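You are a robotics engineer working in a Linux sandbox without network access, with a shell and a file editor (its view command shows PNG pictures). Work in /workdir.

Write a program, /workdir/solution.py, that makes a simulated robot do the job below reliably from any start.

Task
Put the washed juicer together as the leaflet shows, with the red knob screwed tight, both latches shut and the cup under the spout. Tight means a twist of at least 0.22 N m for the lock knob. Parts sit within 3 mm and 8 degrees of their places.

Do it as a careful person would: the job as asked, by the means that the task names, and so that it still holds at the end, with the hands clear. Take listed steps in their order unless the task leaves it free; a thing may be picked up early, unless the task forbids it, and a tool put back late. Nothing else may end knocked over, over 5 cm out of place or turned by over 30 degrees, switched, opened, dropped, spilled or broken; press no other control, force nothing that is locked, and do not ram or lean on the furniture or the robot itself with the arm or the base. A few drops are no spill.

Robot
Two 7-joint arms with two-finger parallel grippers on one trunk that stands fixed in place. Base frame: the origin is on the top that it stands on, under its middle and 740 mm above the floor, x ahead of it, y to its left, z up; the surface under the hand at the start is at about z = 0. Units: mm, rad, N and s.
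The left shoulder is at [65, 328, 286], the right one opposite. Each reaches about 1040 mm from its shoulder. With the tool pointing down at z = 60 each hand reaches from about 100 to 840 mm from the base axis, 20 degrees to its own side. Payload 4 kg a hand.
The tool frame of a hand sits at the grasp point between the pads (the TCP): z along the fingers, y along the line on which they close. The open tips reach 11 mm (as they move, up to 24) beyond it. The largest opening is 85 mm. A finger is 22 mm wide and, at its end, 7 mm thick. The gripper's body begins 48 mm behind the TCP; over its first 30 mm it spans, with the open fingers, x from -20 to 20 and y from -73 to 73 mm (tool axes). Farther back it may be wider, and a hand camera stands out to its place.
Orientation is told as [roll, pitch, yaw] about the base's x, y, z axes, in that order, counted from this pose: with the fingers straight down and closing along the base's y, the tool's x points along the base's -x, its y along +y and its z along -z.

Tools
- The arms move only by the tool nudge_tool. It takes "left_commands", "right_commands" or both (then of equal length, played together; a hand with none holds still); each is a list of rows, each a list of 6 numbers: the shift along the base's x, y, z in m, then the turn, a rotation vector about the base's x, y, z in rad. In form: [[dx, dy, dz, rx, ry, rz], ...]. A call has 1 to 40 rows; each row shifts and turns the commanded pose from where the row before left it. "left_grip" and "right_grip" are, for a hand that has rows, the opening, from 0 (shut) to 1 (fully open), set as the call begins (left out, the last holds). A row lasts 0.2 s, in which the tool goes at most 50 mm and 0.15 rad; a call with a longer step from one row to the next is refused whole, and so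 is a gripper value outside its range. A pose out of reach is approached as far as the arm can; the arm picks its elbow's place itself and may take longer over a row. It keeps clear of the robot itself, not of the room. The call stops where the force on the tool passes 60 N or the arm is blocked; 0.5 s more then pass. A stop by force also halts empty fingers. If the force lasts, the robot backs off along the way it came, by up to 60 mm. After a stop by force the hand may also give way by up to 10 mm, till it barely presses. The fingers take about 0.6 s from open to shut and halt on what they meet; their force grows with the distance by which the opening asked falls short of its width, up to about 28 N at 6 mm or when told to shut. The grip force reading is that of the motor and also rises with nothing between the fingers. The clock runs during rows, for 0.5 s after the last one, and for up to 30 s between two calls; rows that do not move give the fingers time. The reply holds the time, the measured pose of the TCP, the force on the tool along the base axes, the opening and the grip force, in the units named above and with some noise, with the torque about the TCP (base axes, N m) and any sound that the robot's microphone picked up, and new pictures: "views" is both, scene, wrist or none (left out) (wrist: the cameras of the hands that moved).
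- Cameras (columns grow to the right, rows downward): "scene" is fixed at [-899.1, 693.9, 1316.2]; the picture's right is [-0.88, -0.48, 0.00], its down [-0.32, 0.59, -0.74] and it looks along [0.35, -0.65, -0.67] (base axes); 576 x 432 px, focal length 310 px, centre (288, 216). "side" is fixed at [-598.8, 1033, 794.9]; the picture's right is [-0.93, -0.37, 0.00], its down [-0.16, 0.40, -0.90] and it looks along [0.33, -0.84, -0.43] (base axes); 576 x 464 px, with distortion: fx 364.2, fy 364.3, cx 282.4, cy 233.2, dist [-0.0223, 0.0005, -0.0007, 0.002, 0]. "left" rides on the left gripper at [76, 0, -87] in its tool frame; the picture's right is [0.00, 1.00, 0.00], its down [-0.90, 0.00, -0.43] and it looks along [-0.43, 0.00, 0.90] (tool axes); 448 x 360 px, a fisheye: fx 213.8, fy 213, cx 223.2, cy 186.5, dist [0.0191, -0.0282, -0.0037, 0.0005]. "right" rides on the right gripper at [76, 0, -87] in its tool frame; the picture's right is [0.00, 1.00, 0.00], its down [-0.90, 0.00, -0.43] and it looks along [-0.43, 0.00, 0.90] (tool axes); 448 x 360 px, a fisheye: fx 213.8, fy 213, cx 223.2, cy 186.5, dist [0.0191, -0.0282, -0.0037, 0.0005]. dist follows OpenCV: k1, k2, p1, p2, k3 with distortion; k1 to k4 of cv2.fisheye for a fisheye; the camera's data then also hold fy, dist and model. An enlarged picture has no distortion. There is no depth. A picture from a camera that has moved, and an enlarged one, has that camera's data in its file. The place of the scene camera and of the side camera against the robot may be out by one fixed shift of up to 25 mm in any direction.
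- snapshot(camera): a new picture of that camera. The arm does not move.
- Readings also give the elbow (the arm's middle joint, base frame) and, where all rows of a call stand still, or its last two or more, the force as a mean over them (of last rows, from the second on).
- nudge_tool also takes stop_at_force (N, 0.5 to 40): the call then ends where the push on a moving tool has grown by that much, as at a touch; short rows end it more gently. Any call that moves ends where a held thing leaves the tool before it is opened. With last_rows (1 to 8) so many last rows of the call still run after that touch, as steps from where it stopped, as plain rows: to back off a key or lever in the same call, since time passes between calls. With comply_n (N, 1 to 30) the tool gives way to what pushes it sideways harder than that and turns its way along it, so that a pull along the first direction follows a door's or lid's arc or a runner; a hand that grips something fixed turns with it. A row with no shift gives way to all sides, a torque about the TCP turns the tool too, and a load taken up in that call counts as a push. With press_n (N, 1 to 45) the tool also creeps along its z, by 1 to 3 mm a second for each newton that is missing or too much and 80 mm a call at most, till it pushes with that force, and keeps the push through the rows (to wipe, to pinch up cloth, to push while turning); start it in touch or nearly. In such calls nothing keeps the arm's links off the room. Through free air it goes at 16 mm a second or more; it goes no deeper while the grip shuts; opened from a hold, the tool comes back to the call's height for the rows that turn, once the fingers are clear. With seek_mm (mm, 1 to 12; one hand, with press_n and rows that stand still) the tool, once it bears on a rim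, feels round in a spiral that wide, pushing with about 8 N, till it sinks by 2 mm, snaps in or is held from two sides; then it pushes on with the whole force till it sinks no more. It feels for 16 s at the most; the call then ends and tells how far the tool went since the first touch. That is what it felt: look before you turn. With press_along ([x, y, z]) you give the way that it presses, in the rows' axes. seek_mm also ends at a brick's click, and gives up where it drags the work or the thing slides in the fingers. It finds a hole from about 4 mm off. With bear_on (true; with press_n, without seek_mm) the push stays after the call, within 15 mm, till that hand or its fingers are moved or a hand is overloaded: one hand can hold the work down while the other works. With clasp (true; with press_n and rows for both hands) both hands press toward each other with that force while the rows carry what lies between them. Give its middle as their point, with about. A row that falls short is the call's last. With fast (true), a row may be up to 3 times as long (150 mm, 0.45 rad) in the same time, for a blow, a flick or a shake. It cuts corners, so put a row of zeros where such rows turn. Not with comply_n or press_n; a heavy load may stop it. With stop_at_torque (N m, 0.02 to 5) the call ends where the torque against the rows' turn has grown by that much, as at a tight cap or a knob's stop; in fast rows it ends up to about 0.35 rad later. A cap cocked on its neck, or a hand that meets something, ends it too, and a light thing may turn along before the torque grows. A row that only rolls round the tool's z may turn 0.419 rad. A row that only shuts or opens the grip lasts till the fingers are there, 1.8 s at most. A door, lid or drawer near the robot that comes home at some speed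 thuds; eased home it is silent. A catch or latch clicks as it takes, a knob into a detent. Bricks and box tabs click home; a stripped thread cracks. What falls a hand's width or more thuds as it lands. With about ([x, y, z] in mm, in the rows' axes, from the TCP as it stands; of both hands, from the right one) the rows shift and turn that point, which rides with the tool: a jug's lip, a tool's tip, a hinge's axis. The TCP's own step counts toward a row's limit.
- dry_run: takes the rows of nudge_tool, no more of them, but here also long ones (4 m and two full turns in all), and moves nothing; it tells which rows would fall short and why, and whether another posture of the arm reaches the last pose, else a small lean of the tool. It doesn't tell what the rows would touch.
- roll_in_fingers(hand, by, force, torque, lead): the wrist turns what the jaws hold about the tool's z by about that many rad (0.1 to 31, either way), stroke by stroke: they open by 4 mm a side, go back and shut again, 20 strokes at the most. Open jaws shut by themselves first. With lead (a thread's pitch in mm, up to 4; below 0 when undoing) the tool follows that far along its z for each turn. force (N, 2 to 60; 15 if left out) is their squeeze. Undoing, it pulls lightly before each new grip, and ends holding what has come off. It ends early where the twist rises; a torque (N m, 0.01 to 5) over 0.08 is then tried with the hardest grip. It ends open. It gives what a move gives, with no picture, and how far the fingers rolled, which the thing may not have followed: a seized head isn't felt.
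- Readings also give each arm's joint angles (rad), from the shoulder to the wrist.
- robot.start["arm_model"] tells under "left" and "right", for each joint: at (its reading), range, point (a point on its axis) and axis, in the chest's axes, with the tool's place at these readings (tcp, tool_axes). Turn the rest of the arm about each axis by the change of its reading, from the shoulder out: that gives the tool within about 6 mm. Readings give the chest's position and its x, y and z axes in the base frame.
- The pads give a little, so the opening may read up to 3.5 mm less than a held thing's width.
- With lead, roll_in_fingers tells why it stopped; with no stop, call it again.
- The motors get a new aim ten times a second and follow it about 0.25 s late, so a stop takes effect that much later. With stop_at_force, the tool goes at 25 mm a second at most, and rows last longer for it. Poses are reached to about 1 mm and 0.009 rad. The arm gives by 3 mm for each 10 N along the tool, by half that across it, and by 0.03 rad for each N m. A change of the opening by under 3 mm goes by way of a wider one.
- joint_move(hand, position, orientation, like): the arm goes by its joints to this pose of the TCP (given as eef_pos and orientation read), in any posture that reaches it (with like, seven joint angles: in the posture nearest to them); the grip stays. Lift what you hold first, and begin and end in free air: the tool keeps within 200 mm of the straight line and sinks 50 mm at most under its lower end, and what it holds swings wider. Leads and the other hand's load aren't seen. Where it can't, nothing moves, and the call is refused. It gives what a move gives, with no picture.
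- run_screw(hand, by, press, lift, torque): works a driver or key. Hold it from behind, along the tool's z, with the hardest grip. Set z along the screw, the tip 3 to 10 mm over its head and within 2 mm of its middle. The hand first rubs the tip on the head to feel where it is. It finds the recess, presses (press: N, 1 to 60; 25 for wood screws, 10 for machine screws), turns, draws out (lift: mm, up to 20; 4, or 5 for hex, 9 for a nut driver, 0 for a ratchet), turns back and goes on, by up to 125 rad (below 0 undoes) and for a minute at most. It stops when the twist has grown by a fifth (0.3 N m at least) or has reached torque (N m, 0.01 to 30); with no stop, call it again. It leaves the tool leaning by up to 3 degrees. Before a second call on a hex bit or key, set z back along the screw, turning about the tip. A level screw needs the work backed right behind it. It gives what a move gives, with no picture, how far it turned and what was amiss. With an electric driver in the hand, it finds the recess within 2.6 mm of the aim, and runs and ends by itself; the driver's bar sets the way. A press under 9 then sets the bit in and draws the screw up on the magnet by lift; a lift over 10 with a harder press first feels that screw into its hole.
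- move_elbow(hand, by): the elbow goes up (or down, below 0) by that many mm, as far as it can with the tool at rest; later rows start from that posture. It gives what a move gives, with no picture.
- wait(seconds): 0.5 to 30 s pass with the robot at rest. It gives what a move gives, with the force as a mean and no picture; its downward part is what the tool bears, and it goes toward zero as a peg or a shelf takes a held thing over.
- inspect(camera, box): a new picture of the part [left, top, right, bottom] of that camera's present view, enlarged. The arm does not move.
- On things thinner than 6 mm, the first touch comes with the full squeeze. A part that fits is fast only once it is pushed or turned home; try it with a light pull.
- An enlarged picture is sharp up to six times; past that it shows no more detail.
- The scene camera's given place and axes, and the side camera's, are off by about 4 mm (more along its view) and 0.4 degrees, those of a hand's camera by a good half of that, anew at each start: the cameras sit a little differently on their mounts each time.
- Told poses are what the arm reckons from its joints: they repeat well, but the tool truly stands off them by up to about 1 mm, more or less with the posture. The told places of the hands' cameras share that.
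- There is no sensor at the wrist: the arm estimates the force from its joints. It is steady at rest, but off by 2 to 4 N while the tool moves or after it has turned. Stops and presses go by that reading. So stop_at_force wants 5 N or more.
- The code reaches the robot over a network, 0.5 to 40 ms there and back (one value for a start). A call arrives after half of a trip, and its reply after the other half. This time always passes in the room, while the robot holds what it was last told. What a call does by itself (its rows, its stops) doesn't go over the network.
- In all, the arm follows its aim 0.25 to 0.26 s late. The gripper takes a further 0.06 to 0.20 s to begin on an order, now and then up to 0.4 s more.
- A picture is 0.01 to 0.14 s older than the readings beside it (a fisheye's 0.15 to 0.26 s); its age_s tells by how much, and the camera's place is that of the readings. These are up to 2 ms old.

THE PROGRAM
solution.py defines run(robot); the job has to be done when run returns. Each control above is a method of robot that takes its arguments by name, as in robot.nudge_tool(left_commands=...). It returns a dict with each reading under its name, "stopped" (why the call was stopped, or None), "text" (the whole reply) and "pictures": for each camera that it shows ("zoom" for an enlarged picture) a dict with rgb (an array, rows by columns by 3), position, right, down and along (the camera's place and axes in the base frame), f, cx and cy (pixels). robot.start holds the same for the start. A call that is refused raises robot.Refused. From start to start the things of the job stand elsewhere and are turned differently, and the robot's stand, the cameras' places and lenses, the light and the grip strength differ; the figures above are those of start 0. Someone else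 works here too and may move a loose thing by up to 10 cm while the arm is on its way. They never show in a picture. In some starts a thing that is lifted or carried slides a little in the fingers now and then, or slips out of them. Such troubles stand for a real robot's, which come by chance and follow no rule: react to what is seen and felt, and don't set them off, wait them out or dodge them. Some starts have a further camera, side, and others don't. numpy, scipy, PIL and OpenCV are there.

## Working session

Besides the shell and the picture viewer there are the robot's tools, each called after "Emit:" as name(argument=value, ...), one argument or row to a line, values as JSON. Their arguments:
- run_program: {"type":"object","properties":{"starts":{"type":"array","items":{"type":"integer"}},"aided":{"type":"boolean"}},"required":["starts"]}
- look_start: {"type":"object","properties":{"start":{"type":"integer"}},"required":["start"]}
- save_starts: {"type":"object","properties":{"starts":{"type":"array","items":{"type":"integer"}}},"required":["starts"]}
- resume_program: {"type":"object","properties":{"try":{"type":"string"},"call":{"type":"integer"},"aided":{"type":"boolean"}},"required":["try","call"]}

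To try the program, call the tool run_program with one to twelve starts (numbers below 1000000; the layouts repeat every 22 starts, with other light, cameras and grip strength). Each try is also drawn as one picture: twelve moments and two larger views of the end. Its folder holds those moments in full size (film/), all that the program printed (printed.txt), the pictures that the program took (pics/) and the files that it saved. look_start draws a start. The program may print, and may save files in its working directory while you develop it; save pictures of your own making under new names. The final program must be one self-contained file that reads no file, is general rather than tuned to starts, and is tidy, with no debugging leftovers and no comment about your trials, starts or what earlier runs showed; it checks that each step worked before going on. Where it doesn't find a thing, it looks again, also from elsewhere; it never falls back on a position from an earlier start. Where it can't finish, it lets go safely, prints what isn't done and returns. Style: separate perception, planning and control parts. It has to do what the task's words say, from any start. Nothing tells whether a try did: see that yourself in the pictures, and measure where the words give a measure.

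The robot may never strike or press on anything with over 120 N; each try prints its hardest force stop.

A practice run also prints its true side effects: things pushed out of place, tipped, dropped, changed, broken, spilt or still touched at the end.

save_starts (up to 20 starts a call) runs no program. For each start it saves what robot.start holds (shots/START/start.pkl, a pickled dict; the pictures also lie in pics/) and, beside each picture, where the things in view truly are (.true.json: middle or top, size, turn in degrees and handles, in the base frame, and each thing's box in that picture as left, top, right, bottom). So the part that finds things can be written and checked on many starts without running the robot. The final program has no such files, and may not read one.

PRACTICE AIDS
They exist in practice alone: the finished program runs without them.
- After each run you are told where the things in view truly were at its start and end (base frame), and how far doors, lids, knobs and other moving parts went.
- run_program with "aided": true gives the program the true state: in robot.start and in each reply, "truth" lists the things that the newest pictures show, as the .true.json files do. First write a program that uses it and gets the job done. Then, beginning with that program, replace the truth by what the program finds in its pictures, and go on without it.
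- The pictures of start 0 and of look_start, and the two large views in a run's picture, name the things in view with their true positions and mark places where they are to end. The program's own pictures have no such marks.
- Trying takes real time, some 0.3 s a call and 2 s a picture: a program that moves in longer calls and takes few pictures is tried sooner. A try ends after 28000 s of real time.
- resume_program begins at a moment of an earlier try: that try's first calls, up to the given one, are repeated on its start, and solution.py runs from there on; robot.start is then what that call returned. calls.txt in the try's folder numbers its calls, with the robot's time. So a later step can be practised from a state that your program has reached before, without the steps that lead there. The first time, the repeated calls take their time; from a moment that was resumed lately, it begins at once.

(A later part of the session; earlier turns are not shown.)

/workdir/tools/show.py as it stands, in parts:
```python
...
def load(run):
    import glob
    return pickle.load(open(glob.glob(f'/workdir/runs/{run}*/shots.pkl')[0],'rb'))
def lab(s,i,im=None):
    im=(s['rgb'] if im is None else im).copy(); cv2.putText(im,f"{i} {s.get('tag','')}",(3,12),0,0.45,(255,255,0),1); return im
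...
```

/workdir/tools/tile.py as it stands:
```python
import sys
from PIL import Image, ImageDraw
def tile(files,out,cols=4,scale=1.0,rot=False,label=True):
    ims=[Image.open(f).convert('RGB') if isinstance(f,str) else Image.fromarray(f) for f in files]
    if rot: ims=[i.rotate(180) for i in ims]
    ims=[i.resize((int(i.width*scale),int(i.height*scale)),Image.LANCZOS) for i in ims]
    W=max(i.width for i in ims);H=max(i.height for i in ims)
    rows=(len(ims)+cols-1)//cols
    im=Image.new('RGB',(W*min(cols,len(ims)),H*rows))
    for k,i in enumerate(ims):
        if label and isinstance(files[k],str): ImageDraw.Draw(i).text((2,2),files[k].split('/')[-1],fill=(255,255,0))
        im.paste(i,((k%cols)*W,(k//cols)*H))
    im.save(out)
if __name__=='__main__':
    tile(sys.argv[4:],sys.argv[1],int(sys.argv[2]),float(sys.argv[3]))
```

```bash
cd /workdir; cat tools/dev.py tools/protos.py tools/dims.py tools/truth.py tools/show.py
```

```text
"""dev helpers (exploration only)"""
import sys; sys.path.insert(0,'/workdir/src')
from a_geometry import *
import pickle
class Kin:
    def __init__(s,start,h):
        m=start['arm_model'][h]; C=frame(start['chest position'],np.array(start['chest axes']).T)
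        s.at=np.array(m['at']); s.lim=np.array(m['range']); s.pt=apply(C,m['point']); s.ax=unit(np.array(m['axis'])@C[:3,:3].T)
        U,_,V=np.linalg.svd(np.array(m['tool_axes']).T); s.T0=C@frame(m['tcp'],U@V)
        s.K=np.array([np.cross(np.eye(3),a) for a in s.ax]); 
    def fk(s,q):
        q=np.atleast_2d(q); n=len(q); R=np.tile(np.eye(3),(n,1,1)); t=np.zeros((n,3)); P=[];A=[]
        for i in range(7):
            P.append(R@s.pt[i]+t); A.append(R@s.ax[i]); d=(q[:,i]-s.at[i])[:,None,None]
            Ri=np.eye(3)+np.sin(d)*s.K[i]+(1-np.cos(d))*(s.K[i]@s.K[i])
            R=R@Ri; t=P[-1]-R@s.pt[i]
        T=np.tile(np.eye(4),(n,1,1)); T[:,:3,:3]=R@s.T0[:3,:3]; T[:,:3,3]=R@s.T0[:3,3]+t
        return T,np.stack(P,1),np.stack(A,1)
    def ik(s,T,q,it=60):
        q=np.array(q,float); 
        for _ in range(it):
            F,P,A=s.fk(q)
            e=np.concatenate([(T[...,:3,3]-F[:,:3,3])/300,Rotation.from_matrix(T[...,:3,:3]@F[:,:3,:3].transpose(0,2,1)).as_rotvec()],1)
            J=np.concatenate([np.cross(A,F[:,None,:3,3]-P)/300,A],2).transpose(0,2,1)
            dq=(J.transpose(0,2,1)@np.linalg.solve(J@J.transpose(0,2,1)+0.003*np.eye(6),e[...,None]))[...,0]
            dq/=np.maximum(1,np.abs(dq).max(1,keepdims=True)/0.4)
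            q=np.clip(q+dq,s.lim[:,0]+.05,s.lim[:,1]-.05)
        return q,np.linalg.norm(e,axis=1)<0.004,P
CAM=frame([76,0,-87],np.column_stack([[0,1,0],unit([-.9025,0,-.4307]),unit([-.4307,0,.9025])]))
def project(p,X):
    X=np.asarray(X,float)-p['position']; x,y,z=X@np.array(p['right']),X@np.array(p['down']),X@np.array(p['along'])
    if p.get('model')=='fisheye':
        r=np.hypot(x,y)+1e-9; th=np.arctan2(r,z); k=p['dist']; d=th*(1+k[0]*th**2+k[1]*th**4+k[2]*th**6+k[3]*th**8)/r
        return np.stack([p['f']*x*d+p['cx'],p['fy']*y*d+p['cy']],-1)
    return np.stack([p['f']*x/z+p['cx'],p['f']*y/z+p['cy']],-1)
class Bot:
    def __init__(s,robot,start0=None):
        s.r=robot; s.st=dict(robot.start); s0=start0 or robot.start; s.kin={h:Kin(s0,h) for h in HANDS}; s.truth={}; s.upd(robot.start); s.shots=[]
    def upd(s,r):
        s.st.update(r)
        for t in r.get('truth',[]): s.truth[t['name']]=t
        return r
    def pose(s,h): return frame(s.st[h+'_eef_pos'],Rotation.from_euler('xyz',s.st[h+'_orientation']).as_matrix()@TOOL_DOWN)
    def q(s,h): return np.array(s.st[h+'_joint angles'])
    def go(s,h,T,step=45,grip=None,pad=0,**k):
        C=s.pose(h); d=T[:3,3]-C[:3,3]; w=rotvec(T[:3,:3]@C[:3,:3].T)
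        n=int(min(40-pad,max(1,np.ceil(np.linalg.norm(d)/step),np.ceil(np.linalg.norm(w)/0.14))))
        a={h+'_commands':[list(d/n/1000)+list(w/n)]*n+[[0]*6]*pad}
        if grip is not None: a[h+'_grip']=grip
        return s.upd(s.r.nudge_tool(**a,**k))
    def grip(s,h,g): return s.upd(s.r.nudge_tool(**{h+'_commands':[[0]*6],h+'_grip':g}))
    def jm(s,h,T,like=None):
        a=dict(hand=h,position=list(T[:3,3]),orientation=list(Rotation.from_matrix(T[:3,:3]@TOOL_DOWN.T).as_euler('xyz')))
        if like is not None: a['like']=[float(x) for x in like]
        return s.upd(s.r.joint_move(**a))
    def zoom(s,h,X,rad,tag='',cam=None):
        Cm=s.pose(h)@CAM; p=dict(s.st0pics[h]) if hasattr(s,'st0pics') else dict(f=213.8,fy=213,cx=223.2,cy=186.5,dist=[0.0191,-0.0282,-0.0037,0.0005],model='fisheye')
        p.update(position=Cm[:3,3],right=Cm[:3,0],down=Cm[:3,1],along=Cm[:3,2])
        d=unit(np.array(X)-Cm[:3,3]); a=unit(np.cross(d,Cm[:3,1])); b=np.cross(d,a); an=np.linspace(0,6.28,16)[:,None]
        uv=project(p,np.array(X)+rad*(np.cos(an)*a+np.sin(an)*b))
        box=[int(max(0,uv[:,0].min())),int(max(0,uv[:,1].min())),int(min(448,uv[:,0].max()+1)),int(min(360,uv[:,1].max()+1))]
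        r=s.r.inspect(camera=h,box=box); z=r['pictures']['zoom']; z.update(tag=tag,hand=h,tool=s.pose(h),tools={g:s.pose(g) for g in HANDS},widths={g:s.st[g+'_width'] for g in HANDS},truth=dict(s.truth),box=box); s.shots.append(z); return z
    def snap(s,h,tag=''):
        r=s.upd(s.r.snapshot(camera=h)); z=r['pictures'][h]; z.update(tag=tag,hand=h,truth=dict(s.truth))
        if h in HANDS: z['tool']=s.pose(h)
        s.shots.append(z); return z
    def save(s): pickle.dump(s.shots,open('shots.pkl','wb'))
    def brief(s,h,tag=''):
        print(tag,np.round(s.st[h+'_eef_pos'],1),np.round(s.st[h+'_orientation'],3),'F',s.st[h+'_contact_force'],'T',s.st[h+'_ft_torque'],'w',s.st[h+'_width'],s.st[h+'_grip_force'],s.st.get('stopped'))
def look_pose(X,dist,el,az,up=20,roll=0):
    """camera at azimuth az/elevation el (deg) from X; X appears `up` deg above the axis; fingers above the line of sight"""
    d=np.array([math.cos(math.radians(el))*math.cos(math.radians(az)),math.cos(math.radians(el))*math.sin(math.radians(az)),math.sin(math.radians(el))])
    z=-d; x=np.array([math.sin(math.radians(az)),-math.cos(math.radians(az)),0]); y=np.cross(z,x)
    return frame(np.array(X)+dist*d,np.column_stack([x,y,z]))@turn(z=math.radians(roll))@turn(x=-math.radians(up))@inverse(CAM)
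GP=np.array([[x,y,z] for x in(-15,15) for y in(-55,0,55) for z in(15,-20)]+[[x,y,z] for x in(-40,40) for y in(-73,0,73) for z in(-50,-100,-150,-200,-300)]+[[x,y,z] for x in(60,105) for y in(-30,30) for z in(-70,-130)],float)
def free(T,truth,m=15):
    P=apply(T,GP)
    if P[:,2].min()<m or P[:,0].max()>700: return False
    for t in truth.values():
        if 'size' not in t: continue
        L=apply(inverse(upright(*t['centre'],math.radians(t['yaw']))),P); sz=np.array(t['size'])/2
        if 'motor' in t['name']: sz=sz+[70,0,0]
        if (np.abs(L)<sz+m).all(1).any(): return False
    if (np.hypot(P[:,0],P[:,1])<70).any() or (np.hypot(P[:,0]-60,np.abs(P[:,1])-330)<80).any(): return False
    return True
from dims import *
import pickle
S=Shape
P={}
def D(name,**k): P.update({f'{name}.{a}':float(b) for a,b in k.items()})
def G(p,name):
    class O: pass
    o=O(); o.__dict__={k.split('.')[1]:v for k,v in p.items() if k.startswith(name+'.')}; return o
def c_outline(r,L,bx):
    a0=math.acos(bx/r); low=polar(r,np.linspace(-a0,0,9))[:,:2]-(0,L); top=polar(r,np.linspace(0,math.pi,25))[:,:2]
    return np.vstack([low,top,low[::-1]*(-1,1)])
D('motor',r=72,L=80,deck=94,rim=98,ri=69.5,bx=42,by=-80,floor=10,bot=4,br=21,bz=113,bc=1.5,cx=114,cr=30,cri=26,cz=8,tz=144,tr=4,hz=130,af=12,hc=1,lx=83,ly=-70,lw=14,lt=2.5,lh=106,k0=-10,k1=6,kz0=100,kz1=110,kw=16)
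def motor(p):
    g=G(p,'motor'); o=c_outline(g.r,g.L,g.bx)
    s=S.prism(np.vstack([o,[(-g.bx,g.by),(g.bx,g.by)]])*(1-.01/72),g.bot+1,g.deck)
    s+=S.prism(np.vstack([o,c_outline(g.ri,g.L,g.bx)[::-1]]),g.bot,g.rim)
    s+=S.lathe([(g.r-.02,g.bot+.1),(g.r-.02,g.floor)],g.L)
    s+=S.lathe([(g.br,g.deck-5),(g.br,g.bz-g.bc),(g.br-g.bc,g.bz)])+S.lathe([(g.tr,g.bz-5),(g.tr,g.tz)])
    s+=S.loft([ring(hexagon(g.af),g.bz-3),ring(hexagon(g.af),g.hz-g.hc*1.5),ring(hexagon(g.af-2*g.hc),g.hz)]).moved(turn(z=math.pi/6))
    la=S.box((-g.lt,g.lt),(-g.lw,g.lw),(0,g.kz0+3))+S.pebble(((g.k0+g.k1)/2,0,(g.kz0+g.kz1)/2),(g.k1-g.k0,2*g.kw,g.kz1-g.kz0),1.5)
    for a in (0,math.pi): s+=la.moved(shift(0,g.ly,50)@turn(z=a)@shift(g.lx)@turn(y=math.pi/6))
    s+=S.lathe([(g.cr,0),(g.cr,g.cz),(g.cri,g.cz),(g.cri,3)]).moved(shift(g.cx))
    return s
D('bowl',r=71.5,L=80,h=45,ri=68.5,z1=5,r0=68.5,lr=65,lz=8,fz=3,rr=56,rri=53,rz=22,hr=20.5,wx=30,w0=-130,w1=-84,sz=14,sr=7.5,sR=10.5,s1=84,s2=108,st=0)
def bowl(p):
    g=G(p,'bowl')
    s=S.lathe([(g.r0,0),(g.r0,g.z1-1),(g.r,g.z1),(g.r,g.h),(g.ri,g.h),(g.ri,g.lz),(g.lr,g.lz),(g.lr,0)],g.L,hollow=True)
    s+=S.lathe([(g.rr,0.1),(g.rr,g.rz),(g.rri,g.rz),(g.rri,g.fz),(g.hr,g.fz),(g.hr,0.1)],hollow=True)
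    rect=lambda d:np.array([(-g.wx-d,g.w0-d),(g.wx+d,g.w0-d),(g.wx+d,g.w1+d),(-g.wx-d,g.w1+d)])
    s+=S.loft([ring(rect(4),.1),ring(rect(4),g.fz-.2),ring(rect(0),g.fz),ring(rect(0),.1)],hollow=True)
    s+=S.lathe([(g.sR,70),(g.sR,g.s1),(g.sr,g.s1),(g.sr,g.s2-2),(g.sr-1,g.s2)]).moved(shift(72,0,g.sz)@turn(y=math.pi/2+g.st/20)@shift(z=-72))
    return s
D('drawer',x=40,y=33,h=78,t=2.5,r=4,hx=10,hy=57,hz=48,hh=16,hr=2.5,f=3)
def drawer(p):
    g=G(p,'drawer'); o=rounded(g.x,g.y,g.r); i=rounded(g.x-g.t,g.y-g.t,g.r-g.t+.1)
    return S.loft([ring(o,0),ring(o,g.h),ring(i,g.h),ring(i,g.f)],clear=True)+S.pebble((0,-(g.hy+31)/2,g.hz),(2*g.hx,g.hy-31,g.hh),g.hr)
D('cup',r0=21,r1=27,R=27.2,t=1.3,z=78.7,f=3)
def cup(p):
    g=G(p,'cup'); a=np.linspace(-math.pi/2,1.5*math.pi,12,endpoint=False)
    return S.lathe([(g.r0,0),(g.r1,78)],clear=True,smooth=True)+S.lathe([(g.R+g.t*math.cos(b),g.z+g.t*math.sin(b)) for b in a],hollow=True,smooth=True)
D('knob',r=13.7,h=22,c=1,dr=5)
def knob(p):
    g=G(p,'knob'); return S.lathe([(g.r,0),(g.r,g.h-g.c),(g.r-g.c,g.h),(g.dr,g.h),(g.dr,g.h-.5)])
D('coupling',r=19.3,fz=4,af=24,h=16,c=1.2,cz=1.5,ai=12.8)
def coupling(p):
    g=G(p,'coupling'); H=lambda a:hexagon(a,48); C=stadium(g.r)
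    return S.loft([ring(C,0),ring(C,g.fz),ring(H(g.af),g.fz),ring(H(g.af),g.h-g.cz),ring(H(g.af-2*g.c),g.h),ring(H(g.ai),g.h),ring(H(g.ai),0)],hollow=True)
D('basket',r0=31,R=54,h=38,rz=34,Ri=50,hr=18,hz=12,af=25,fz=3,fr=29)
def basket(p):
    g=G(p,'basket'); C=stadium
    return S.loft([ring(C(g.r0),0),ring(C(g.r0),2),ring(C(g.Ri+1),g.rz),ring(C(g.R),g.rz),ring(C(g.R),g.h),ring(C(g.Ri),g.h),ring(C(g.Ri),g.rz),ring(C(g.fr),g.fz),ring(C(g.hr),g.fz),ring(C(g.hr),g.hz),ring(hexagon(g.af,48),g.hz),ring(hexagon(g.af,48),0)],hollow=True)
D('pusher',r=19.5,z1=54,R=29,z2=60,c=1.5,kr=14,h=86,kc=2)
def pusher(p):
    g=G(p,'pusher'); return S.lathe([(g.r-2,0),(g.r,2),(g.r,g.z1),(g.R,g.z1),(g.R,g.z2-g.c),(g.R-g.c,g.z2),(g.kr,g.z2),(g.kr,g.h-g.kc),(g.kr-g.kc,g.h)])
D('collar',R=28,z1=11,Rt=25.5,h=15,ri=21.4,c=1.5)
def collar(p):
    g=G(p,'collar'); return S.lathe([(g.R,0),(g.R,g.z1),(g.Rt,g.h),(g.ri,g.h),(g.ri,g.c),(g.ri+g.c,0)],hollow=True)
D('dish',R=55,h=30,Ri=52,fr=50,fz=16,hr=24.5,hz=12,R0=53,z0=13,r0=28)
def dish(p):
    g=G(p,'dish'); return S.lathe([(g.r0,0),(g.r0,g.z0-4),(g.R0,g.z0),(g.R,g.h),(g.Ri,g.h),(g.fr,g.fz),(g.hr,g.hz),(g.hr,0)],hollow=True)
D('tip',x=33,y=25,h=25,r=3,a0=-4,a1=8,aw=5)
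def tip(p):
    g=G(p,'tip'); return S.pebble((0,0,g.h/2),(g.x,g.y,g.h),g.r)+S.prism([(g.a0,-g.aw),(g.a1,0),(g.a0,g.aw)],g.h-2,g.h+.01)
D('cover',r=72,L=80,z1=8,z0=4,r0=68,dr=30,dz=42,cr=26,cz=66,tr=24,ti=21,bz=32,lx=80,l0=-82,l1=-58,lz0=4,lz1=14,li=70,h=80)
def cover(p):
    g=G(p,'cover'); a=np.linspace(0,1.5,7)
    s=S.lathe([(g.r0,0),(g.r0,g.z0-.1),(g.r,g.z0)]+[(g.r-g.dr*(1-math.cos(b)),g.z1+(g.dz-g.z1)*math.sin(b)) for b in a],g.L,clear=True,smooth=True)
    s+=S.lathe([(g.cr,g.bz),(g.cr,g.cz),(g.tr,g.cz),(g.tr,g.h),(g.ti,g.h),(g.ti,g.bz)],hollow=True,clear=True)
    return s+S.box((g.li,g.lx),(g.l0,g.l1),(g.lz0,g.lz1))+S.box((-g.lx,-g.li),(g.l0,g.l1),(g.lz0,g.lz1))
B=dict(motor=motor,bowl=bowl,drawer=drawer,cup=cup,knob=knob,coupling=coupling,basket=basket,pusher=pusher,collar=collar,dish=dish,tip=tip,cover=cover)
NAMES={'juicer motor unit':('motor',(-28,36.5)),'juice bowl':('bowl',(-18,40)),'pulp drawer':('drawer',(0,12)),'tasting cup':('cup',(0,0)),'lock knob':('knob',(0,0)),'drive coupling':('coupling',(0,0)),'mesh basket':('basket',(0,0)),'food pusher':('pusher',(0,0)),'seal collar':('collar',(0,0)),'feed dish':('dish',(0,0)),'spout tip':('tip',(0,0)),'juicer cover':('cover',(0,40))}
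def groups(runs):
    out=[]
    for run in runs:
        sh=pickle.load(open(f'/workdir/runs/{run}/shots.pkl','rb'))
        for n,(k,off) in NAMES.items():
            ss=[s for s in sh if s.get('tag','').startswith(n)]
            if not ss or (k=='dish' and run.startswith('007')): continue
            t=ss[0]['truth'][n]; out.append(dict(name=k,pose=upright(*t['centre'][:2],0,math.radians(t['yaw']))@shift(*off),views=[View(s) for s in ss],mount=run))
    return out
"""offline: fit model dimensions + poses + mount to saved close-ups"""
import sys; sys.path.insert(0,'/workdir/tools'); sys.path.insert(0,'/workdir/src')
from d_vision import *
from show import load
from tile import tile
def draw(view,shape,pose,others=None,im=None,sc=2,gain=1):
    if im is None:
        im=cv2.resize(view.rgb,None,fx=sc,fy=sc,interpolation=cv2.INTER_CUBIC)
        if gain!=1: im=(255*(im/255.)**(1/gain)).astype(np.uint8)
    t=Trace(view,shape,pose,others,step=3.5)
    if len(t):
        _,px,_=t.drawn(pose); ok=t.support(pose)
        for p,o in zip((px+.5)*sc-.5,ok): cv2.circle(im,(int(round(p[0]*16)),int(round(p[1]*16))),13,(0,255,255) if o>.3 else (255,0,255),-1,cv2.LINE_AA,4)
    return im
def solve(groups,builders,params,free,mounts,reaches=(8,5,3,2,2),mount_free=True,verbose=True,sig=1.5):
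    """groups: list of dict(name,pose,views,mount(key)); builders[name](params)->Shape"""
    p0=dict(params); keys=list(mounts); nv=sum(len(g['views']) for g in groups)
    nP=len(free); N=nP+6*len(groups)+6*len(keys)+6*nv
    sp=np.r_[[sig]*nP,[3,3,.02,1e-4,1e-4,.2]*len(groups),([2.2,2.2,2.2,.004,.004,.004] if mount_free else [1e-4]*3+[1e-6]*3)*len(keys),[.35,.35,.35,.0008,.0008,.0008]*nv]
    x=np.zeros(N); G0=[g['pose'].copy() for g in groups]; M0={k:mounts[k].copy() for k in keys}
    for reach in reaches:
        names={g['name'] for g in groups}; sh={n:builders[n](params) for n in names}; dsh={}
        for j,k in enumerate(free):
            n=k.split('.')[0]; q=dict(params); q[k]+=0.01; s=builders[n](q)
            if s.edges.shape==sh[n].edges.shape: dsh[j]=(n,(s.edges-sh[n].edges)/0.01)
        for it in range(2):
            A=[];b=[];w=[]; vi=0
            if it: sh={n:builders[n](params) for n in names}
            for gi,g in enumerate(groups):
                for v in g['views']:
                    o=nP+6*len(groups)+6*len(keys)+6*vi; vi+=1
                    v.mount=mounts[g['mount']]@twist(x[o:o+6])
                    t=Trace(v,sh[g['name']],g['pose'],g.get('others'))
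                    if not len(t): continue
                    local,normal,off,plain=t.measure(g['pose'],reach); d=local[:,2:]
                    pull=v.f/d*np.hstack([normal,-(normal*local[:,:2]/d).sum(1,keepdims=True)]); own=pull@(inverse(v.pose)@g['pose'])[:3,:3]
                    R=np.zeros((len(t),N)); R[:,nP+6*gi:nP+6*gi+6]=np.hstack([own,np.cross(t.points,own)])
                    c=np.hstack([-pull,-np.cross(local,pull)]); m=nP+6*len(groups)+6*keys.index(g['mount']); R[:,m:m+6]=c; R[:,o:o+6]=c
                    for j,(n,de) in dsh.items():
                        if n==g['name'] and de.shape==sh[n].edges.shape: R[:,j]=((de[t.edge,0]*(1-t.share[:,None])+de[t.edge,1]*t.share[:,None])*own).sum(1)
                    A.append(R*sp); b.append(off); w.append(plain)
            A=np.vstack(A);b=np.concatenate(b);w=np.concatenate(w); c=np.zeros(N)
            for width in(reach,reach*.6,reach*.4):
                W=w/(1+((b-A@c)/width)**2)**2*.3; H=(A.T*W)@A+np.eye(N); c=np.linalg.solve(H,(A.T*W)@b-x/sp)
            x+=c*sp
            for j,k in enumerate(free): params[k]=p0[k]+x[j]
            for gi,g in enumerate(groups): g['pose']=G0[gi]@twist(x[nP+6*gi:nP+6*gi+6])
            for i,k in enumerate(keys): m=nP+6*len(groups)+6*i; mounts[k]=M0[k]@twist(x[m:m+6])
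    sd=np.sqrt(np.diag(np.linalg.inv(H)))*sp
    if verbose:
        print('; '.join(f'{k} {params[k]:.2f}({sd[j]:.2f})' for j,k in enumerate(free)))
        for k in keys: print(k,np.round(mounts[k][:3,3],2),np.round(np.degrees(rotvec(mounts[k][:3,:3])),2))
    return params
import json,glob,pickle
def things(s):
    T={}
    for f in glob.glob(f'/workdir/shots/{s}/pics/*.true.json'):
        for t in json.load(open(f))['things']: T[t['name']]=t
    return T
def start(s): return pickle.load(open(f'/workdir/shots/{s}/start.pkl','rb'))
import pickle,sys,numpy as np,cv2
sys.path.insert(0,'/workdir/tools')
from tile import tile
def load(run):
    import glob
    return pickle.load(open(glob.glob(f'/workdir/runs/{run}*/shots.pkl')[0],'rb'))
def lab(s,i,im=None):
    im=(s['rgb'] if im is None else im).copy(); cv2.putText(im,f"{i} {s.get('tag','')}",(3,12),0,0.45,(255,255,0),1); return im
if __name__=='__main__':
    S=load(sys.argv[1]); idx=eval(sys.argv[4]) if len(sys.argv)>4 else range(len(S))
    print(len(S))
    tile([lab(S[i],i) for i in idx if i<len(S)],'/workdir/view/a.png',int(sys.argv[2]),float(sys.argv[3]))
```

```bash
cd /workdir; cat tools/d1.py tools/d2.py tools/d3.py tools/explore2.py solution.py tools/tile.py tools/rect.py; ls /tmp/*.pkl; ls runs
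```

```text
from protos import *
import pickle,time
gs=groups(['007','008_start14']); mounts={'007':np.eye(4),'008_start14':np.eye(4)}
t=time.time()
solve([g for g in gs if g['name'] in('cup','knob','collar','dish','bowl','motor','pusher','tip')],B,P,[],mounts,reaches=(25,15,10,6,4))
print(time.time()-t)
for g in gs:
    for v in g['views']: v.mount=mounts[g['mount']]
pickle.dump((gs,mounts),open('/tmp/gs.pkl','wb'))
ims=[draw(g['views'][i],B[g['name']](P),g['pose'],sc=1) for g in gs for i in (0,1) if g['name'] not in('motor','bowl')]
tile(ims[:20],'/workdir/view/a.png',5,0.9)
from protos import *
import pickle,time
gs,mounts=pickle.load(open('/tmp/gs.pkl','rb'))
for g in gs:
    if g['name'] in('coupling','basket'): g['pose']=g['pose']@turn(z=math.pi/6)
P.update({'dish.hr':27,'dish.hz':16,'dish.r0':30,'pusher.kr':12.5,'pusher.r':21,'drawer.y':32,'cover.cr':27,'cover.tr':26,'cover.ti':22,'cover.cz':66})
mounts['008_start14']=np.eye(4)
free='''motor.r motor.L motor.deck motor.rim motor.ri motor.bx motor.by motor.br motor.bz motor.cx motor.cr motor.cz bowl.r bowl.L bowl.ri bowl.rr bowl.rri bowl.rz bowl.hr bowl.wx bowl.w0 bowl.w1 bowl.sz bowl.sr bowl.s2 bowl.s1 bowl.sR bowl.lr bowl.lz bowl.fz
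drawer.x drawer.y drawer.t drawer.hx drawer.hy drawer.hz drawer.hh drawer.r drawer.f cup.r0 cup.r1 cup.R cup.t knob.r knob.c knob.dr coupling.r coupling.fz coupling.af coupling.c coupling.cz coupling.ai basket.r0 basket.R basket.rz basket.Ri basket.hr basket.hz basket.af 
pusher.r pusher.z1 pusher.R pusher.z2 pusher.c pusher.kr pusher.kc collar.R collar.z1 collar.Rt collar.ri dish.R dish.Ri dish.hr dish.hz dish.R0 dish.z0 tip.x tip.y tip.h tip.r tip.a0 tip.a1 tip.aw cover.r cover.L cover.cr cover.cz cover.tr cover.ti cover.bz cover.lx cover.l0 cover.l1 cover.lz0 cover.lz1 cover.li cover.dr cover.dz cover.z1'''.split()
solve(gs,B,P,free,mounts,reaches=(14,10,7,5,3,2))
pickle.dump((gs,mounts,P),open('/tmp/gs2.pkl','wb'))
ims=[draw(g['views'][i],B[g['name']](P),g['pose'],sc=1) for g in gs for i in (1,2) if i<len(g['views'])]
tile(ims[:20],'/workdir/view/a.png',5,0.9)
from protos import *
_,m0,P2=pickle.load(open('/tmp/gs2.pkl','rb'))
for k,v in P2.items():
    if k.split('.')[0] in('motor',): P[k]=v
runs=['009_start7','009_start13','009_start18','007_start21']
gs=[g for g in groups(runs) if g['name']=='motor']; mounts={r:np.eye(4) for r in runs}; mounts['007_start21']=m0['007']
solve(gs,B,P,[],mounts,reaches=(20,12,8))
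free=['motor.'+k for k in 'r L deck rim ri bx by br bz bc cx cr cri cz tz tr hz af hc lx ly lw lt k0 k1 kz0 kz1 kw floor bot'.split()]
solve(gs,B,P,free,mounts,reaches=(8,6,4,3,2))
for g in gs:
    t=[s for s in pickle.load(open(f"/workdir/runs/{g['mount']}/shots.pkl",'rb'))][0]['truth']['juicer motor unit']
    print(np.round(apply(inverse(g['pose']),t['centre']),1))
ims=[draw(gs[0]['views'][i],motor(P),gs[0]['pose'],sc=1) for i in (1,3,5,6,7,10)]
runs=['009_start3','009_start9','009_start12','007_start21']
gs=[g for g in groups(runs) if g['name']=='bowl']; mounts={r:np.eye(4) for r in runs}; mounts['007_start21']=m0['007']
P['bowl.r']=72;P['bowl.ri']=69;P['bowl.r0']=68.7
solve(gs,B,P,[],mounts,reaches=(20,12,8))
free=['bowl.'+k for k in 'r L h ri z1 r0 lr lz fz rr rri rz hr wx w0 w1 sz sr sR s1 s2 st'.split()]
solve(gs,B,P,free,mounts,reaches=(8,6,4,3,2))
ims+=[draw(gs[0]['views'][i],bowl(P),gs[0]['pose'],sc=1,gain=1.3) for i in (1,2,3,4,5,7)]
tile(ims,'/workdir/view/a.png',4,1)
pickle.dump(P,open('/tmp/P3.pkl','wb'))
import sys,time; sys.path.insert(0,'/workdir/tools')
from dev import *
def views(b,robot,h,todo):
    for name,rad,dist,els,off in todo:
        for el,n in els:
            cand=[]
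            t=b.truth[name]; X=apply(upright(*t['centre'],math.radians(t['yaw'])),off)
            for az in range(0,360,20):
              for dd in (1,1.3,1.6):
                T=look_pose(X,dist*dd,el,az,up=15)
                if not free(T,b.truth): continue
                q,ok,P=b.kin[h].ik(T,b.q(h)[None],it=40)
                if ok[0] and P[0,3:,2].min()>130: cand.append((np.abs(q[0]-b.q(h)).max()+dd*4,az,T,q[0]))
                break
            cand.sort(key=lambda c:c[0]); used=[]
            for c,az,T,q in cand:
                if len(used)>=n: break
                if any(abs(wrap(az-u,360))<70 for u in used): continue
                try:
                    U=b.pose(h); U[2,3]=max(U[2,3],260); b.go(h,U)
                    U=T.copy(); U[2,3]=max(U[2,3],260); b.jm(h,U,q); b.go(h,T,pad=1)
                except robot.Refused as e:
                    continue
                if gap(b.pose(h),T)[0]>20: continue
                b.zoom(h,X,rad,f'{name} {el} {az}'); used.append(az); b.save()
def run(robot):
    b=Bot(robot); b.st0pics=robot.start['pictures']
    import truth as tr
    s=[s for s in range(22) if tr.things(s)['juicer motor unit']['centre']==b.truth['juicer motor unit']['centre']][0]
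    b.truth.update(tr.things(s)); t0=time.time()
    if s==9:
        G=frame([400,-130,380],TOOL_DOWN@rot([0,0,math.pi/2]))
        b.jm('left',frame([400,350,420],TOOL_DOWN)); b.jm('right',G)
        X=G[:3,3]+[0,0,60]
        b.jm('left',look_pose(X,260,0,90,up=12))
        for g in (1,0.7,0.4,0.15,0):
            b.grip('right',g); b.zoom('left',X,110,f'grip {g}'); b.zoom('right',b.pose('right')[:3,3],65,f'own {g}')
        for a in (math.pi/2,math.pi):
            b.go('right',G@turn(z=-a),pad=1); b.zoom('left',X,130,f'side {a:.1f}')
            b.zoom('left',X+[0,0,110],130,f'side {a:.1f}')
        b.grip('right',1);b.zoom('left',X,110,f'back open')
        b.save()
        for d in (0,0,0.3,0.3,0.3,1,1,-1,-0.3,-0.3,-0.3,0,10,-10,0):
            b.upd(robot.nudge_tool(right_commands=[[d/1000,0,0,0,0,0]])); print(d,b.st['clock'],b.st['right_eef_pos'],b.st['right_orientation'])
        b.snap('left')
        for c in ('side','scene'):
            r=robot.inspect(camera=c,box=[0,0,330,400]); b.shots.append(r['pictures']['zoom'])
        b.save()
    else:
        b.jm('right',frame([350,-600,420],TOOL_DOWN))
        E=((88,1),(50,1),(22,1))
        views(b,robot,'left',[('spout tip',28,110,((88,1),(50,2),(20,4)),(0,0,0)),('seal collar',36,110,E,(0,0,0)),('feed dish',68,170,E,(0,0,0)),('juicer cover',45,130,((88,1),(50,1),(15,1)),(0,40,15))])
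    print('real',time.time()-t0,t0%10000)
import sys,time; sys.path.insert(0,'/workdir/tools')
from dev import *
from explore2 import views
BOXES=[[60,0,250,215],[198,0,388,215],[130,110,318,300]]
def run(robot):
    b=Bot(robot); b.st0pics=robot.start['pictures']
    import truth as tr
    s=[s for s in range(22) if tr.things(s)['juicer motor unit']['centre']==b.truth['juicer motor unit']['centre']][0]
    b.truth.update(tr.things(s)); t0=time.time()
    def pose(y,x=420,z=420,pitch=20,yaw=0): return frame([x,y,z],rot([0,0,math.radians(yaw)])@rot([0,math.radians(pitch),0])@TOOL_DOWN)
    def shoot(h):
        for bx in BOXES:
            z=robot.inspect(camera=h,box=bx)['pictures']['zoom']; z.update(hand=h,tool=b.pose(h),tag='survey',q={g:b.q(g) for g in HANDS},truth=dict(b.truth)); b.shots.append(z)
    def both(Tl,Tr):
        a={}; D={}
        for h,T in (('left',Tl),('right',Tr)):
            C=b.pose(h); D[h]=np.r_[(T[:3,3]-C[:3,3])/1000,rotvec(T[:3,:3]@C[:3,:3].T)]
        n=int(max(max(np.linalg.norm(d[:3])/.045,np.linalg.norm(d[3:])/.14) for d in D.values()))+1
        b.upd(robot.nudge_tool(**{h+'_commands':[list(D[h]/n)]*n+[[0]*6]*2 for h in HANDS}))
        print([np.round(gap(b.pose(h),T),2).tolist() for h,T in (('left',Tl),('right',Tr))],end=' ')
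    both(pose(-50),pose(-560)); shoot('left'); shoot('right')
    both(pose(200),pose(-820,x=380)); shoot('left'); shoot('right')
    both(pose(480),pose(-300)); shoot('left'); shoot('right')
    b.save()
    M=(-28,36.5,-72)
    if s in(7,13,18):
        views(b,robot,'right',[('juicer motor unit',36,120,((80,1),(55,2),(25,2)),np.add(M,(0,0,122))),('juicer motor unit',75,170,((70,1),(35,2)),np.add(M,(110,-70,100))),
          ('juicer motor unit',60,170,((60,1),(30,1)),np.add(M,(110,0,10))),('juicer motor unit',90,220,((45,1),(25,2)),np.add(M,(0,70,40)))])
    if s in(3,9,12):
        views(b,robot,'right',[('juice bowl',45,130,((75,1),(40,2),(15,2)),(70,40,-8)),('juice bowl',120,230,((85,1),(50,2),(18,2)),(-18,0,0))])
    if s in(6,8):
        views(b,robot,'left',[('spout tip',28,130,((85,1),(50,3),(25,4)),(0,0,0)),('juicer cover',120,230,((85,1),(50,2),(15,3)),(0,0,0)),('feed dish',68,170,((85,1),(50,1),(15,2)),(0,0,0))])
    if s==0:
        for d in (0,0,0.3,0.3,0.3,1,1,-1,-0.3,-0.3,-0.3,0,10,-10,0,3,-3):
            b.upd(robot.nudge_tool(right_commands=[[d/1000,0,0,0,0,0]])); print(d,b.st['clock'],b.st['right_eef_pos'],b.st['right_orientation'])
    print('real',round(time.time()-t0))
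import sys
from PIL import Image, ImageDraw
def tile(files,out,cols=4,scale=1.0,rot=False,label=True):
    ims=[Image.open(f).convert('RGB') if isinstance(f,str) else Image.fromarray(f) for f in files]
    if rot: ims=[i.rotate(180) for i in ims]
    ims=[i.resize((int(i.width*scale),int(i.height*scale)),Image.LANCZOS) for i in ims]
    W=max(i.width for i in ims);H=max(i.height for i in ims)
    rows=(len(ims)+cols-1)//cols
    im=Image.new('RGB',(W*min(cols,len(ims)),H*rows))
    for k,i in enumerate(ims):
        if label and isinstance(files[k],str): ImageDraw.Draw(i).text((2,2),files[k].split('/')[-1],fill=(255,255,0))
        im.paste(i,((k%cols)*W,(k//cols)*H))
    im.save(out)
if __name__=='__main__':
    tile(sys.argv[4:],sys.argv[1],int(sys.argv[2]),float(sys.argv[3]))
import sys; sys.path.insert(0,'/workdir/tools')
from dev import *
from show import load
from tile import tile
def rect(s,T,ua,va,ur,vr,sc,off=0,grid=10,corr=None,gain=1):
    """rectify shot s on the plane spanned by axes ua,va of frame T (third coord=off); v grows upward"""
    u=np.arange(ur[0],ur[1],1/sc); v=np.arange(vr[1],vr[0],-1/sc); U,V=np.meshgrid(u,v)
    P=np.full(U.shape+(3,),float(off)); P[...,ua]=U; P[...,va]=V
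    uv=(s.project(apply(T,P)) if hasattr(s,'project') else project(s,apply(T,P))).astype(np.float32)
    im=cv2.remap(s.rgb if hasattr(s,'rgb') else s['rgb'],uv[...,0],uv[...,1],cv2.INTER_CUBIC)
    if gain!=1: im=(255*(im/255.)**(1/gain)).astype(np.uint8)
    o=im.copy()
    for g in range(int(np.ceil(ur[0]/grid))*grid,int(ur[1]),grid):
        x=int((g-ur[0])*sc); cv2.line(o,(x,0),(x,len(v)),(0,255,255) if g%(5*grid) else (255,0,255),1)
    for g in range(int(np.ceil(vr[0]/grid))*grid,int(vr[1]),grid):
        y=int((vr[1]-g)*sc); cv2.line(o,(0,y),(len(u),y),(0,255,255) if g%(5*grid) else (255,0,255),1)
    im=cv2.addWeighted(im,.72,o,.28,0); st=grid*(2 if grid*sc<35 else 1)
    for g in range(int(np.ceil(ur[0]/st))*st,int(ur[1]),st): cv2.putText(im,str(g),(int((g-ur[0])*sc)-8,len(v)-3),0,.38,(255,255,0),1)
    for g in range(int(np.ceil(vr[0]/st))*st,int(vr[1]),st): cv2.putText(im,str(g),(1,int((vr[1]-g)*sc)+4),0,.38,(255,255,0),1)
    return im
/tmp/P3.pkl
/tmp/gs.pkl
/tmp/gs2.pkl
003_start1
004_start1
005_start1
006_start1
007_start21
008_start14
008_start9
009_start0
009_start1
009_start12
009_start13
009_start18
009_start21
009_start3
009_start5
009_start6
009_start7
009_start8
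009_start9
```

View /workdir/view/leaflet.png

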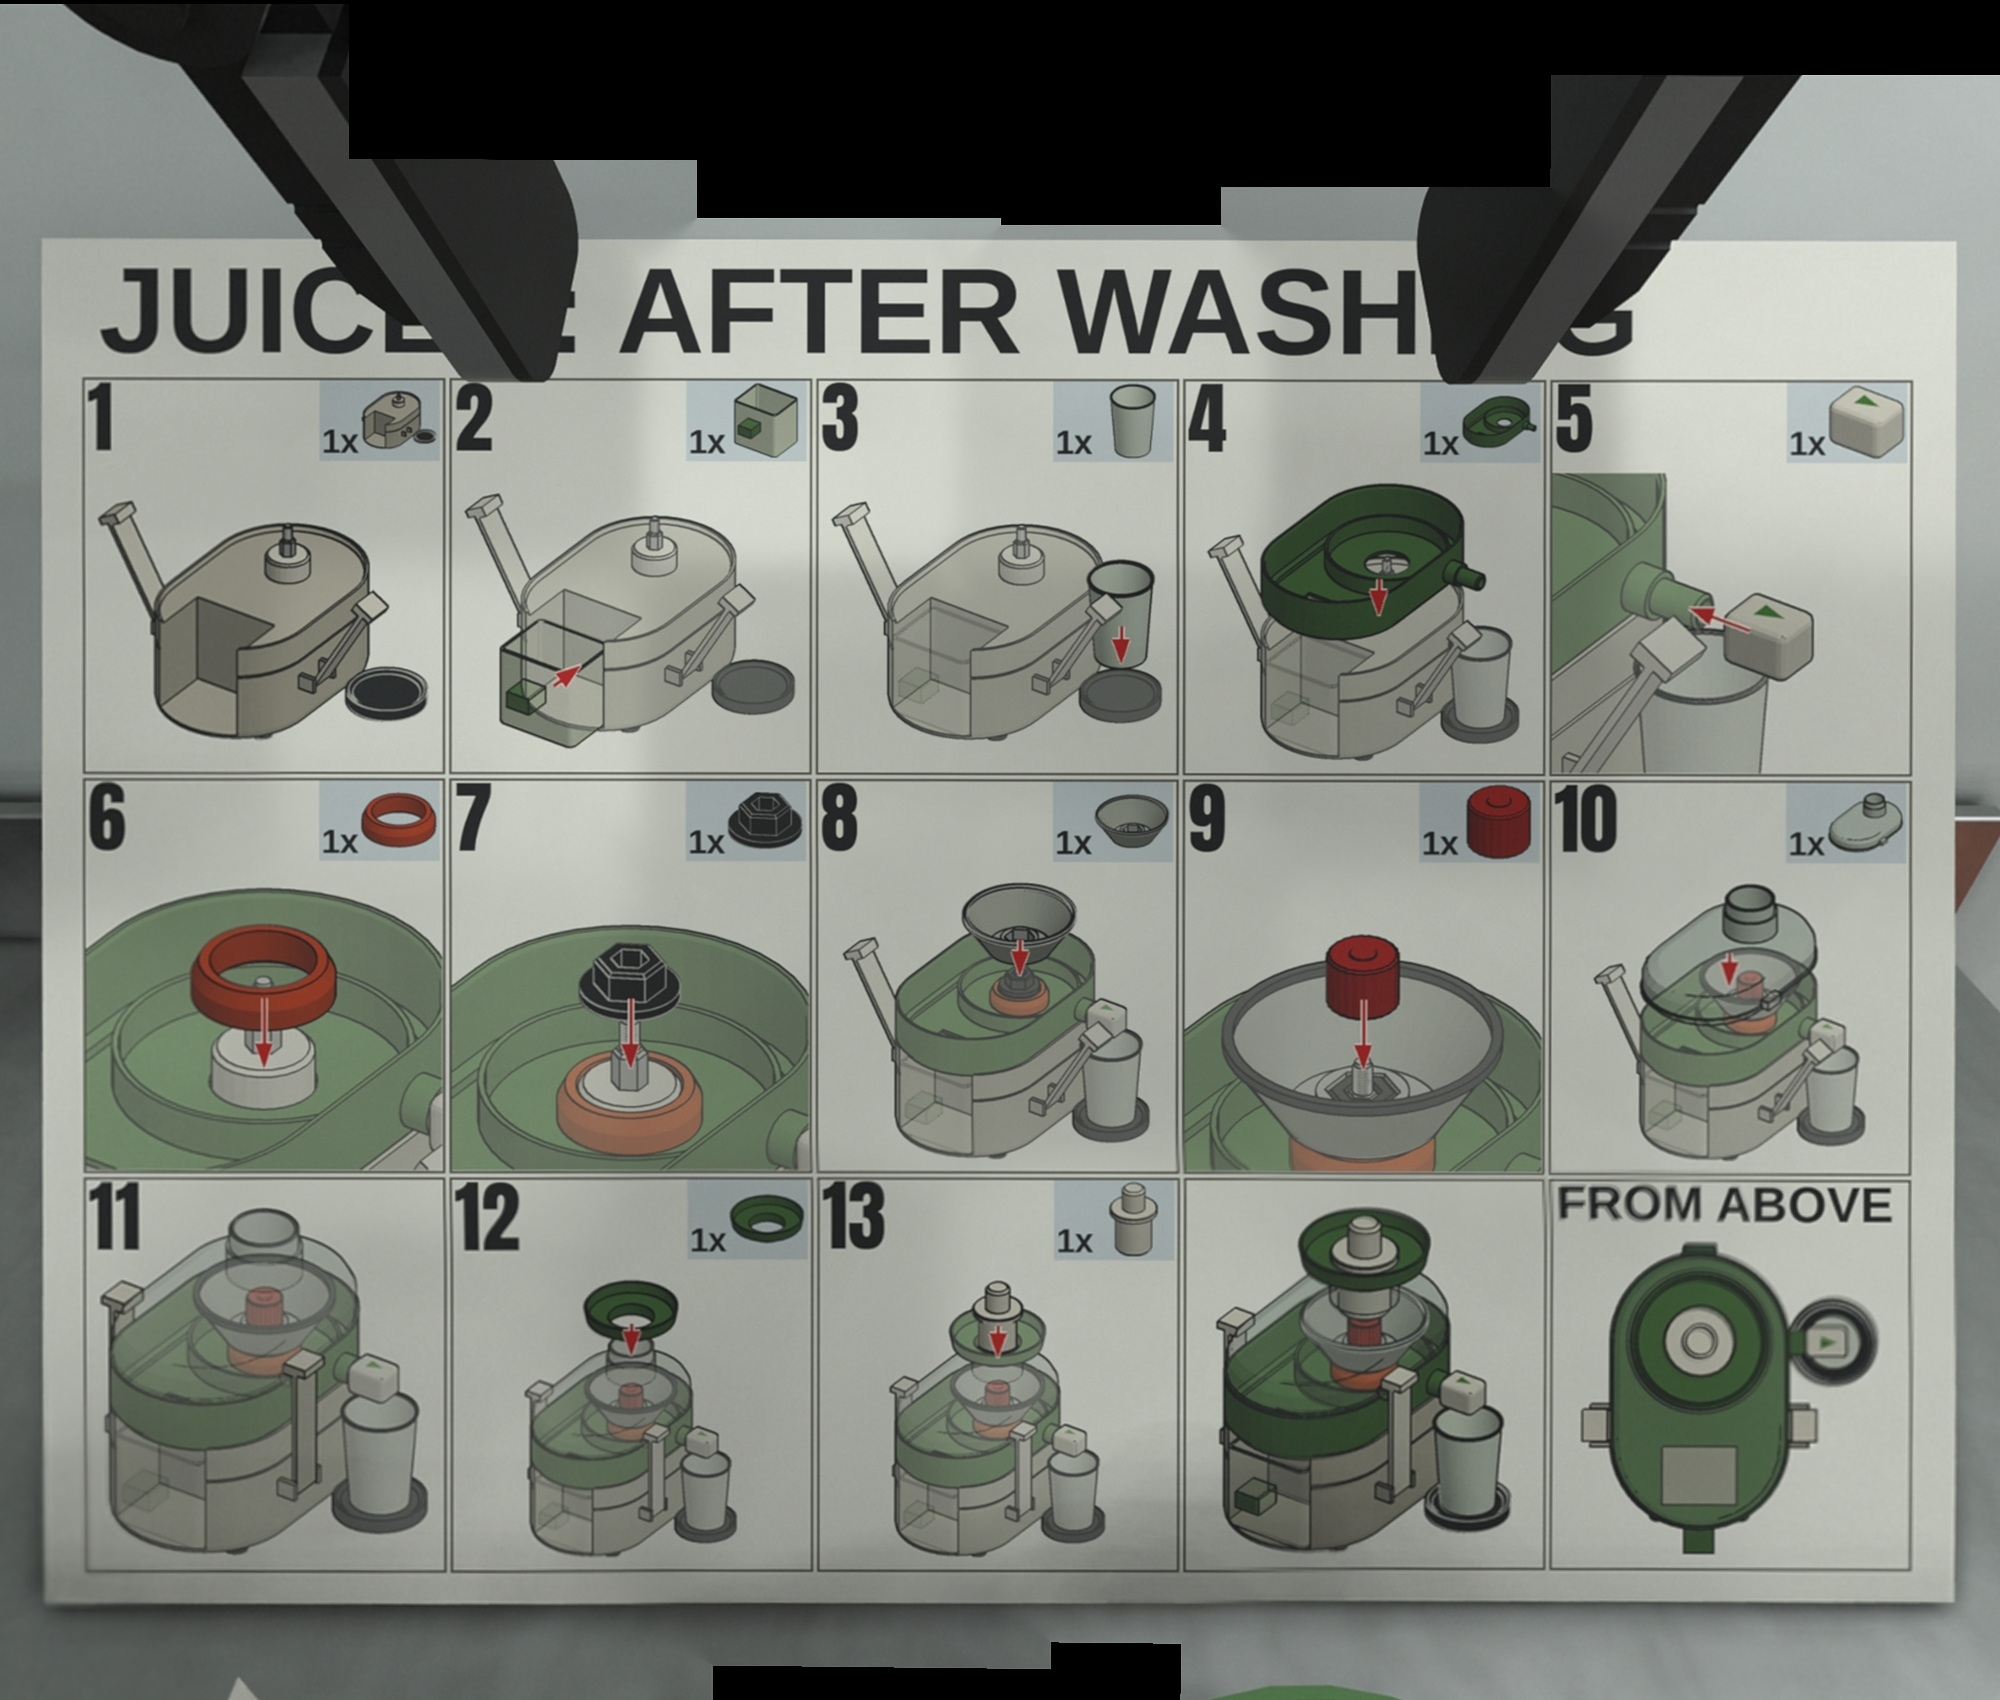

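View /workdir/start0/pics/000_scene.png

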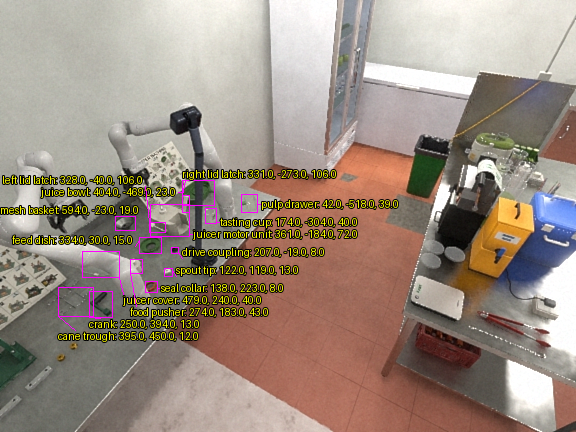

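```bash
cd /workdir; python3 -c "
import pickle
P=pickle.load(open('/tmp/P3.pkl','rb'))
_,_,P2=pickle.load(open('/tmp/gs2.pkl','rb'))
for n in 'motor bowl'.split(): print(n,{k.split('.')[1]:round(v,1) for k,v in P.items() if k.startswith(n+'.')})
for n in 'drawer cup knob coupling basket pusher collar dish tip cover'.split(): print(n,{k.split('.')[1]:round(v,1) for k,v in P2.items() if k.startswith(n+'.')})
" 2>&1 | tail -20; cd tools; python3 -c "
from show import *
S=load('009_start6'); T=load('009_start8')
print([(i,s['tag']) for i,s in enumerate(S) if i>=18]); print([(i,s['tag']) for i,s in enumerate(T) if i>=18])
tile([lab(s,i) for i,s in enumerate(S) if i>=18],'/workdir/view/a.png',5,0.85)
"
```

```text
Traceback (most recent call last):
  File "<string>", line 4, in <module>
    _,_,P2=pickle.load(open('/tmp/gs2.pkl','rb'))
           ~~~~~~~~~~~^^^^^^^^^^^^^^^^^^^^^^^^^^^
ModuleNotFoundError: No module named 'd_vision'
[(18, 'juicer cover 85 100'), (19, 'juicer cover 50 100'), (20, 'juicer cover 50 180'), (21, 'juicer cover 15 220'), (22, 'juicer cover 15 80'), (23, 'feed dish 85 240'), (24, 'feed dish 50 120'), (25, 'feed dish 15 180')]
[(18, 'spout tip 85 160'), (19, 'spout tip 50 100'), (20, 'spout tip 50 180'), (21, 'juicer cover 85 260'), (22, 'juicer cover 50 240'), (23, 'juicer cover 50 160'), (24, 'juicer cover 15 220'), (25, 'feed dish 85 280'), (26, 'feed dish 50 160')]
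```

```bash
cd /workdir/tools; python3 -c "
from protos import *
P=pickle.load(open('/tmp/P3.pkl','rb'))
_,_,P2=pickle.load(open('/tmp/gs2.pkl','rb'))
for n in 'motor bowl'.split(): print(n,{k.split('.')[1]:round(float(v),1) for k,v in P.items() if k.startswith(n+'.')})
for n in 'drawer cup knob coupling basket pusher collar dish tip cover'.split(): print(n,{k.split('.')[1]:round(float(v),1) for k,v in P2.items() if k.startswith(n+'.')})
from show import *
S=load('009_start6'); T=load('009_start8'); U=load('008_start14')
print([(i,s['tag']) for i,s in enumerate(U)])
tile([lab(s,i) for i,s in enumerate(S) if i>=18]+[lab(T[i],i) for i in (18,19,20,24)],'/workdir/view/a.png',4,1)
"
```

```text
motor {'r': 72.1, 'L': 79.8, 'deck': 95.5, 'rim': 100.5, 'ri': 69.5, 'bx': 41.9, 'by': -80.0, 'floor': 8.6, 'bot': 8.5, 'br': 20.0, 'bz': 114.5, 'bc': 2.0, 'cx': 111.1, 'cr': 32.7, 'cri': 26.5, 'cz': 10.1, 'tz': 142.6, 'tr': 3.9, 'hz': 130.2, 'af': 12.0, 'hc': 1.2, 'lx': 84.1, 'ly': -68.0, 'lw': 12.9, 'lt': 1.3, 'lh': 106.0, 'k0': -10.3, 'k1': 4.1, 'kz0': 101.1, 'kz1': 110.1, 'kw': 13.1}
bowl {'r': 72.0, 'L': 79.8, 'h': 44.8, 'ri': 69.8, 'z1': 7.8, 'r0': 66.1, 'lr': 66.0, 'lz': 5.6, 'fz': 2.9, 'rr': 56.7, 'rri': 54.2, 'rz': 21.9, 'hr': 20.9, 'wx': 30.0, 'w0': -131.4, 'w1': -84.8, 'sz': 14.4, 'sr': 7.5, 'sR': 10.6, 's1': 83.0, 's2': 107.3, 'st': -0.1}
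drawer {'x': 39.7, 'y': 31.8, 'h': 78.0, 't': 2.6, 'r': 3.7, 'hx': 11.9, 'hy': 58.2, 'hz': 47.2, 'hh': 15.7, 'hr': 2.5, 'f': 3.0}
cup {'r0': 23.4, 'r1': 28.7, 'R': 28.7, 't': 1.2, 'z': 78.7, 'f': 3.0}
knob {'r': 14.0, 'h': 22.0, 'c': 1.0, 'dr': 5.5}
coupling {'r': 19.7, 'fz': 3.9, 'af': 24.2, 'h': 16.0, 'c': 1.3, 'cz': 1.5, 'ai': 13.0}
basket {'r0': 31.5, 'R': 54.4, 'h': 38.0, 'rz': 34.0, 'Ri': 50.4, 'hr': 18.1, 'hz': 11.8, 'af': 25.5, 'fz': 3.0, 'fr': 29.0}
pusher {'r': 22.2, 'z1': 56.2, 'R': 28.8, 'z2': 59.5, 'c': 1.3, 'kr': 14.1, 'h': 86.0, 'kc': 3.0}
collar {'R': 26.7, 'z1': 8.7, 'Rt': 25.7, 'h': 15.0, 'ri': 21.2, 'c': 1.5}
dish {'R': 52.5, 'h': 30.0, 'Ri': 52.5, 'fr': 50.0, 'fz': 16.0, 'hr': 26.5, 'hz': 17.4, 'R0': 51.3, 'z0': 12.7, 'r0': 30.0}
tip {'x': 31.9, 'y': 23.1, 'h': 25.3, 'r': 2.0, 'a0': -3.5, 'a1': 7.4, 'aw': 4.1}
cover {'r': 72.1, 'L': 81.3, 'z1': 15.2, 'z0': 4.0, 'r0': 68.0, 'dr': 26.1, 'dz': 41.2, 'cr': 26.2, 'cz': 64.0, 'tr': 24.3, 'ti': 23.0, 'bz': 29.9, 'lx': 80.5, 'l0': -81.2, 'l1': -57.5, 'lz0': 5.6, 'lz1': 14.9, 'li': 69.9, 'h': 80.0}
[(0, 'spout tip 88 120'), (1, 'spout tip 50 80'), (2, 'spout tip 50 200'), (3, 'seal collar 88 180'), (4, 'seal collar 50 300'), (5, 'seal collar 22 340'), (6, 'feed dish 88 280'), (7, 'feed dish 50 60'), (8, 'juicer cover 88 60'), (9, 'juicer cover 50 80'), (10, 'juicer cover 15 80')]
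```

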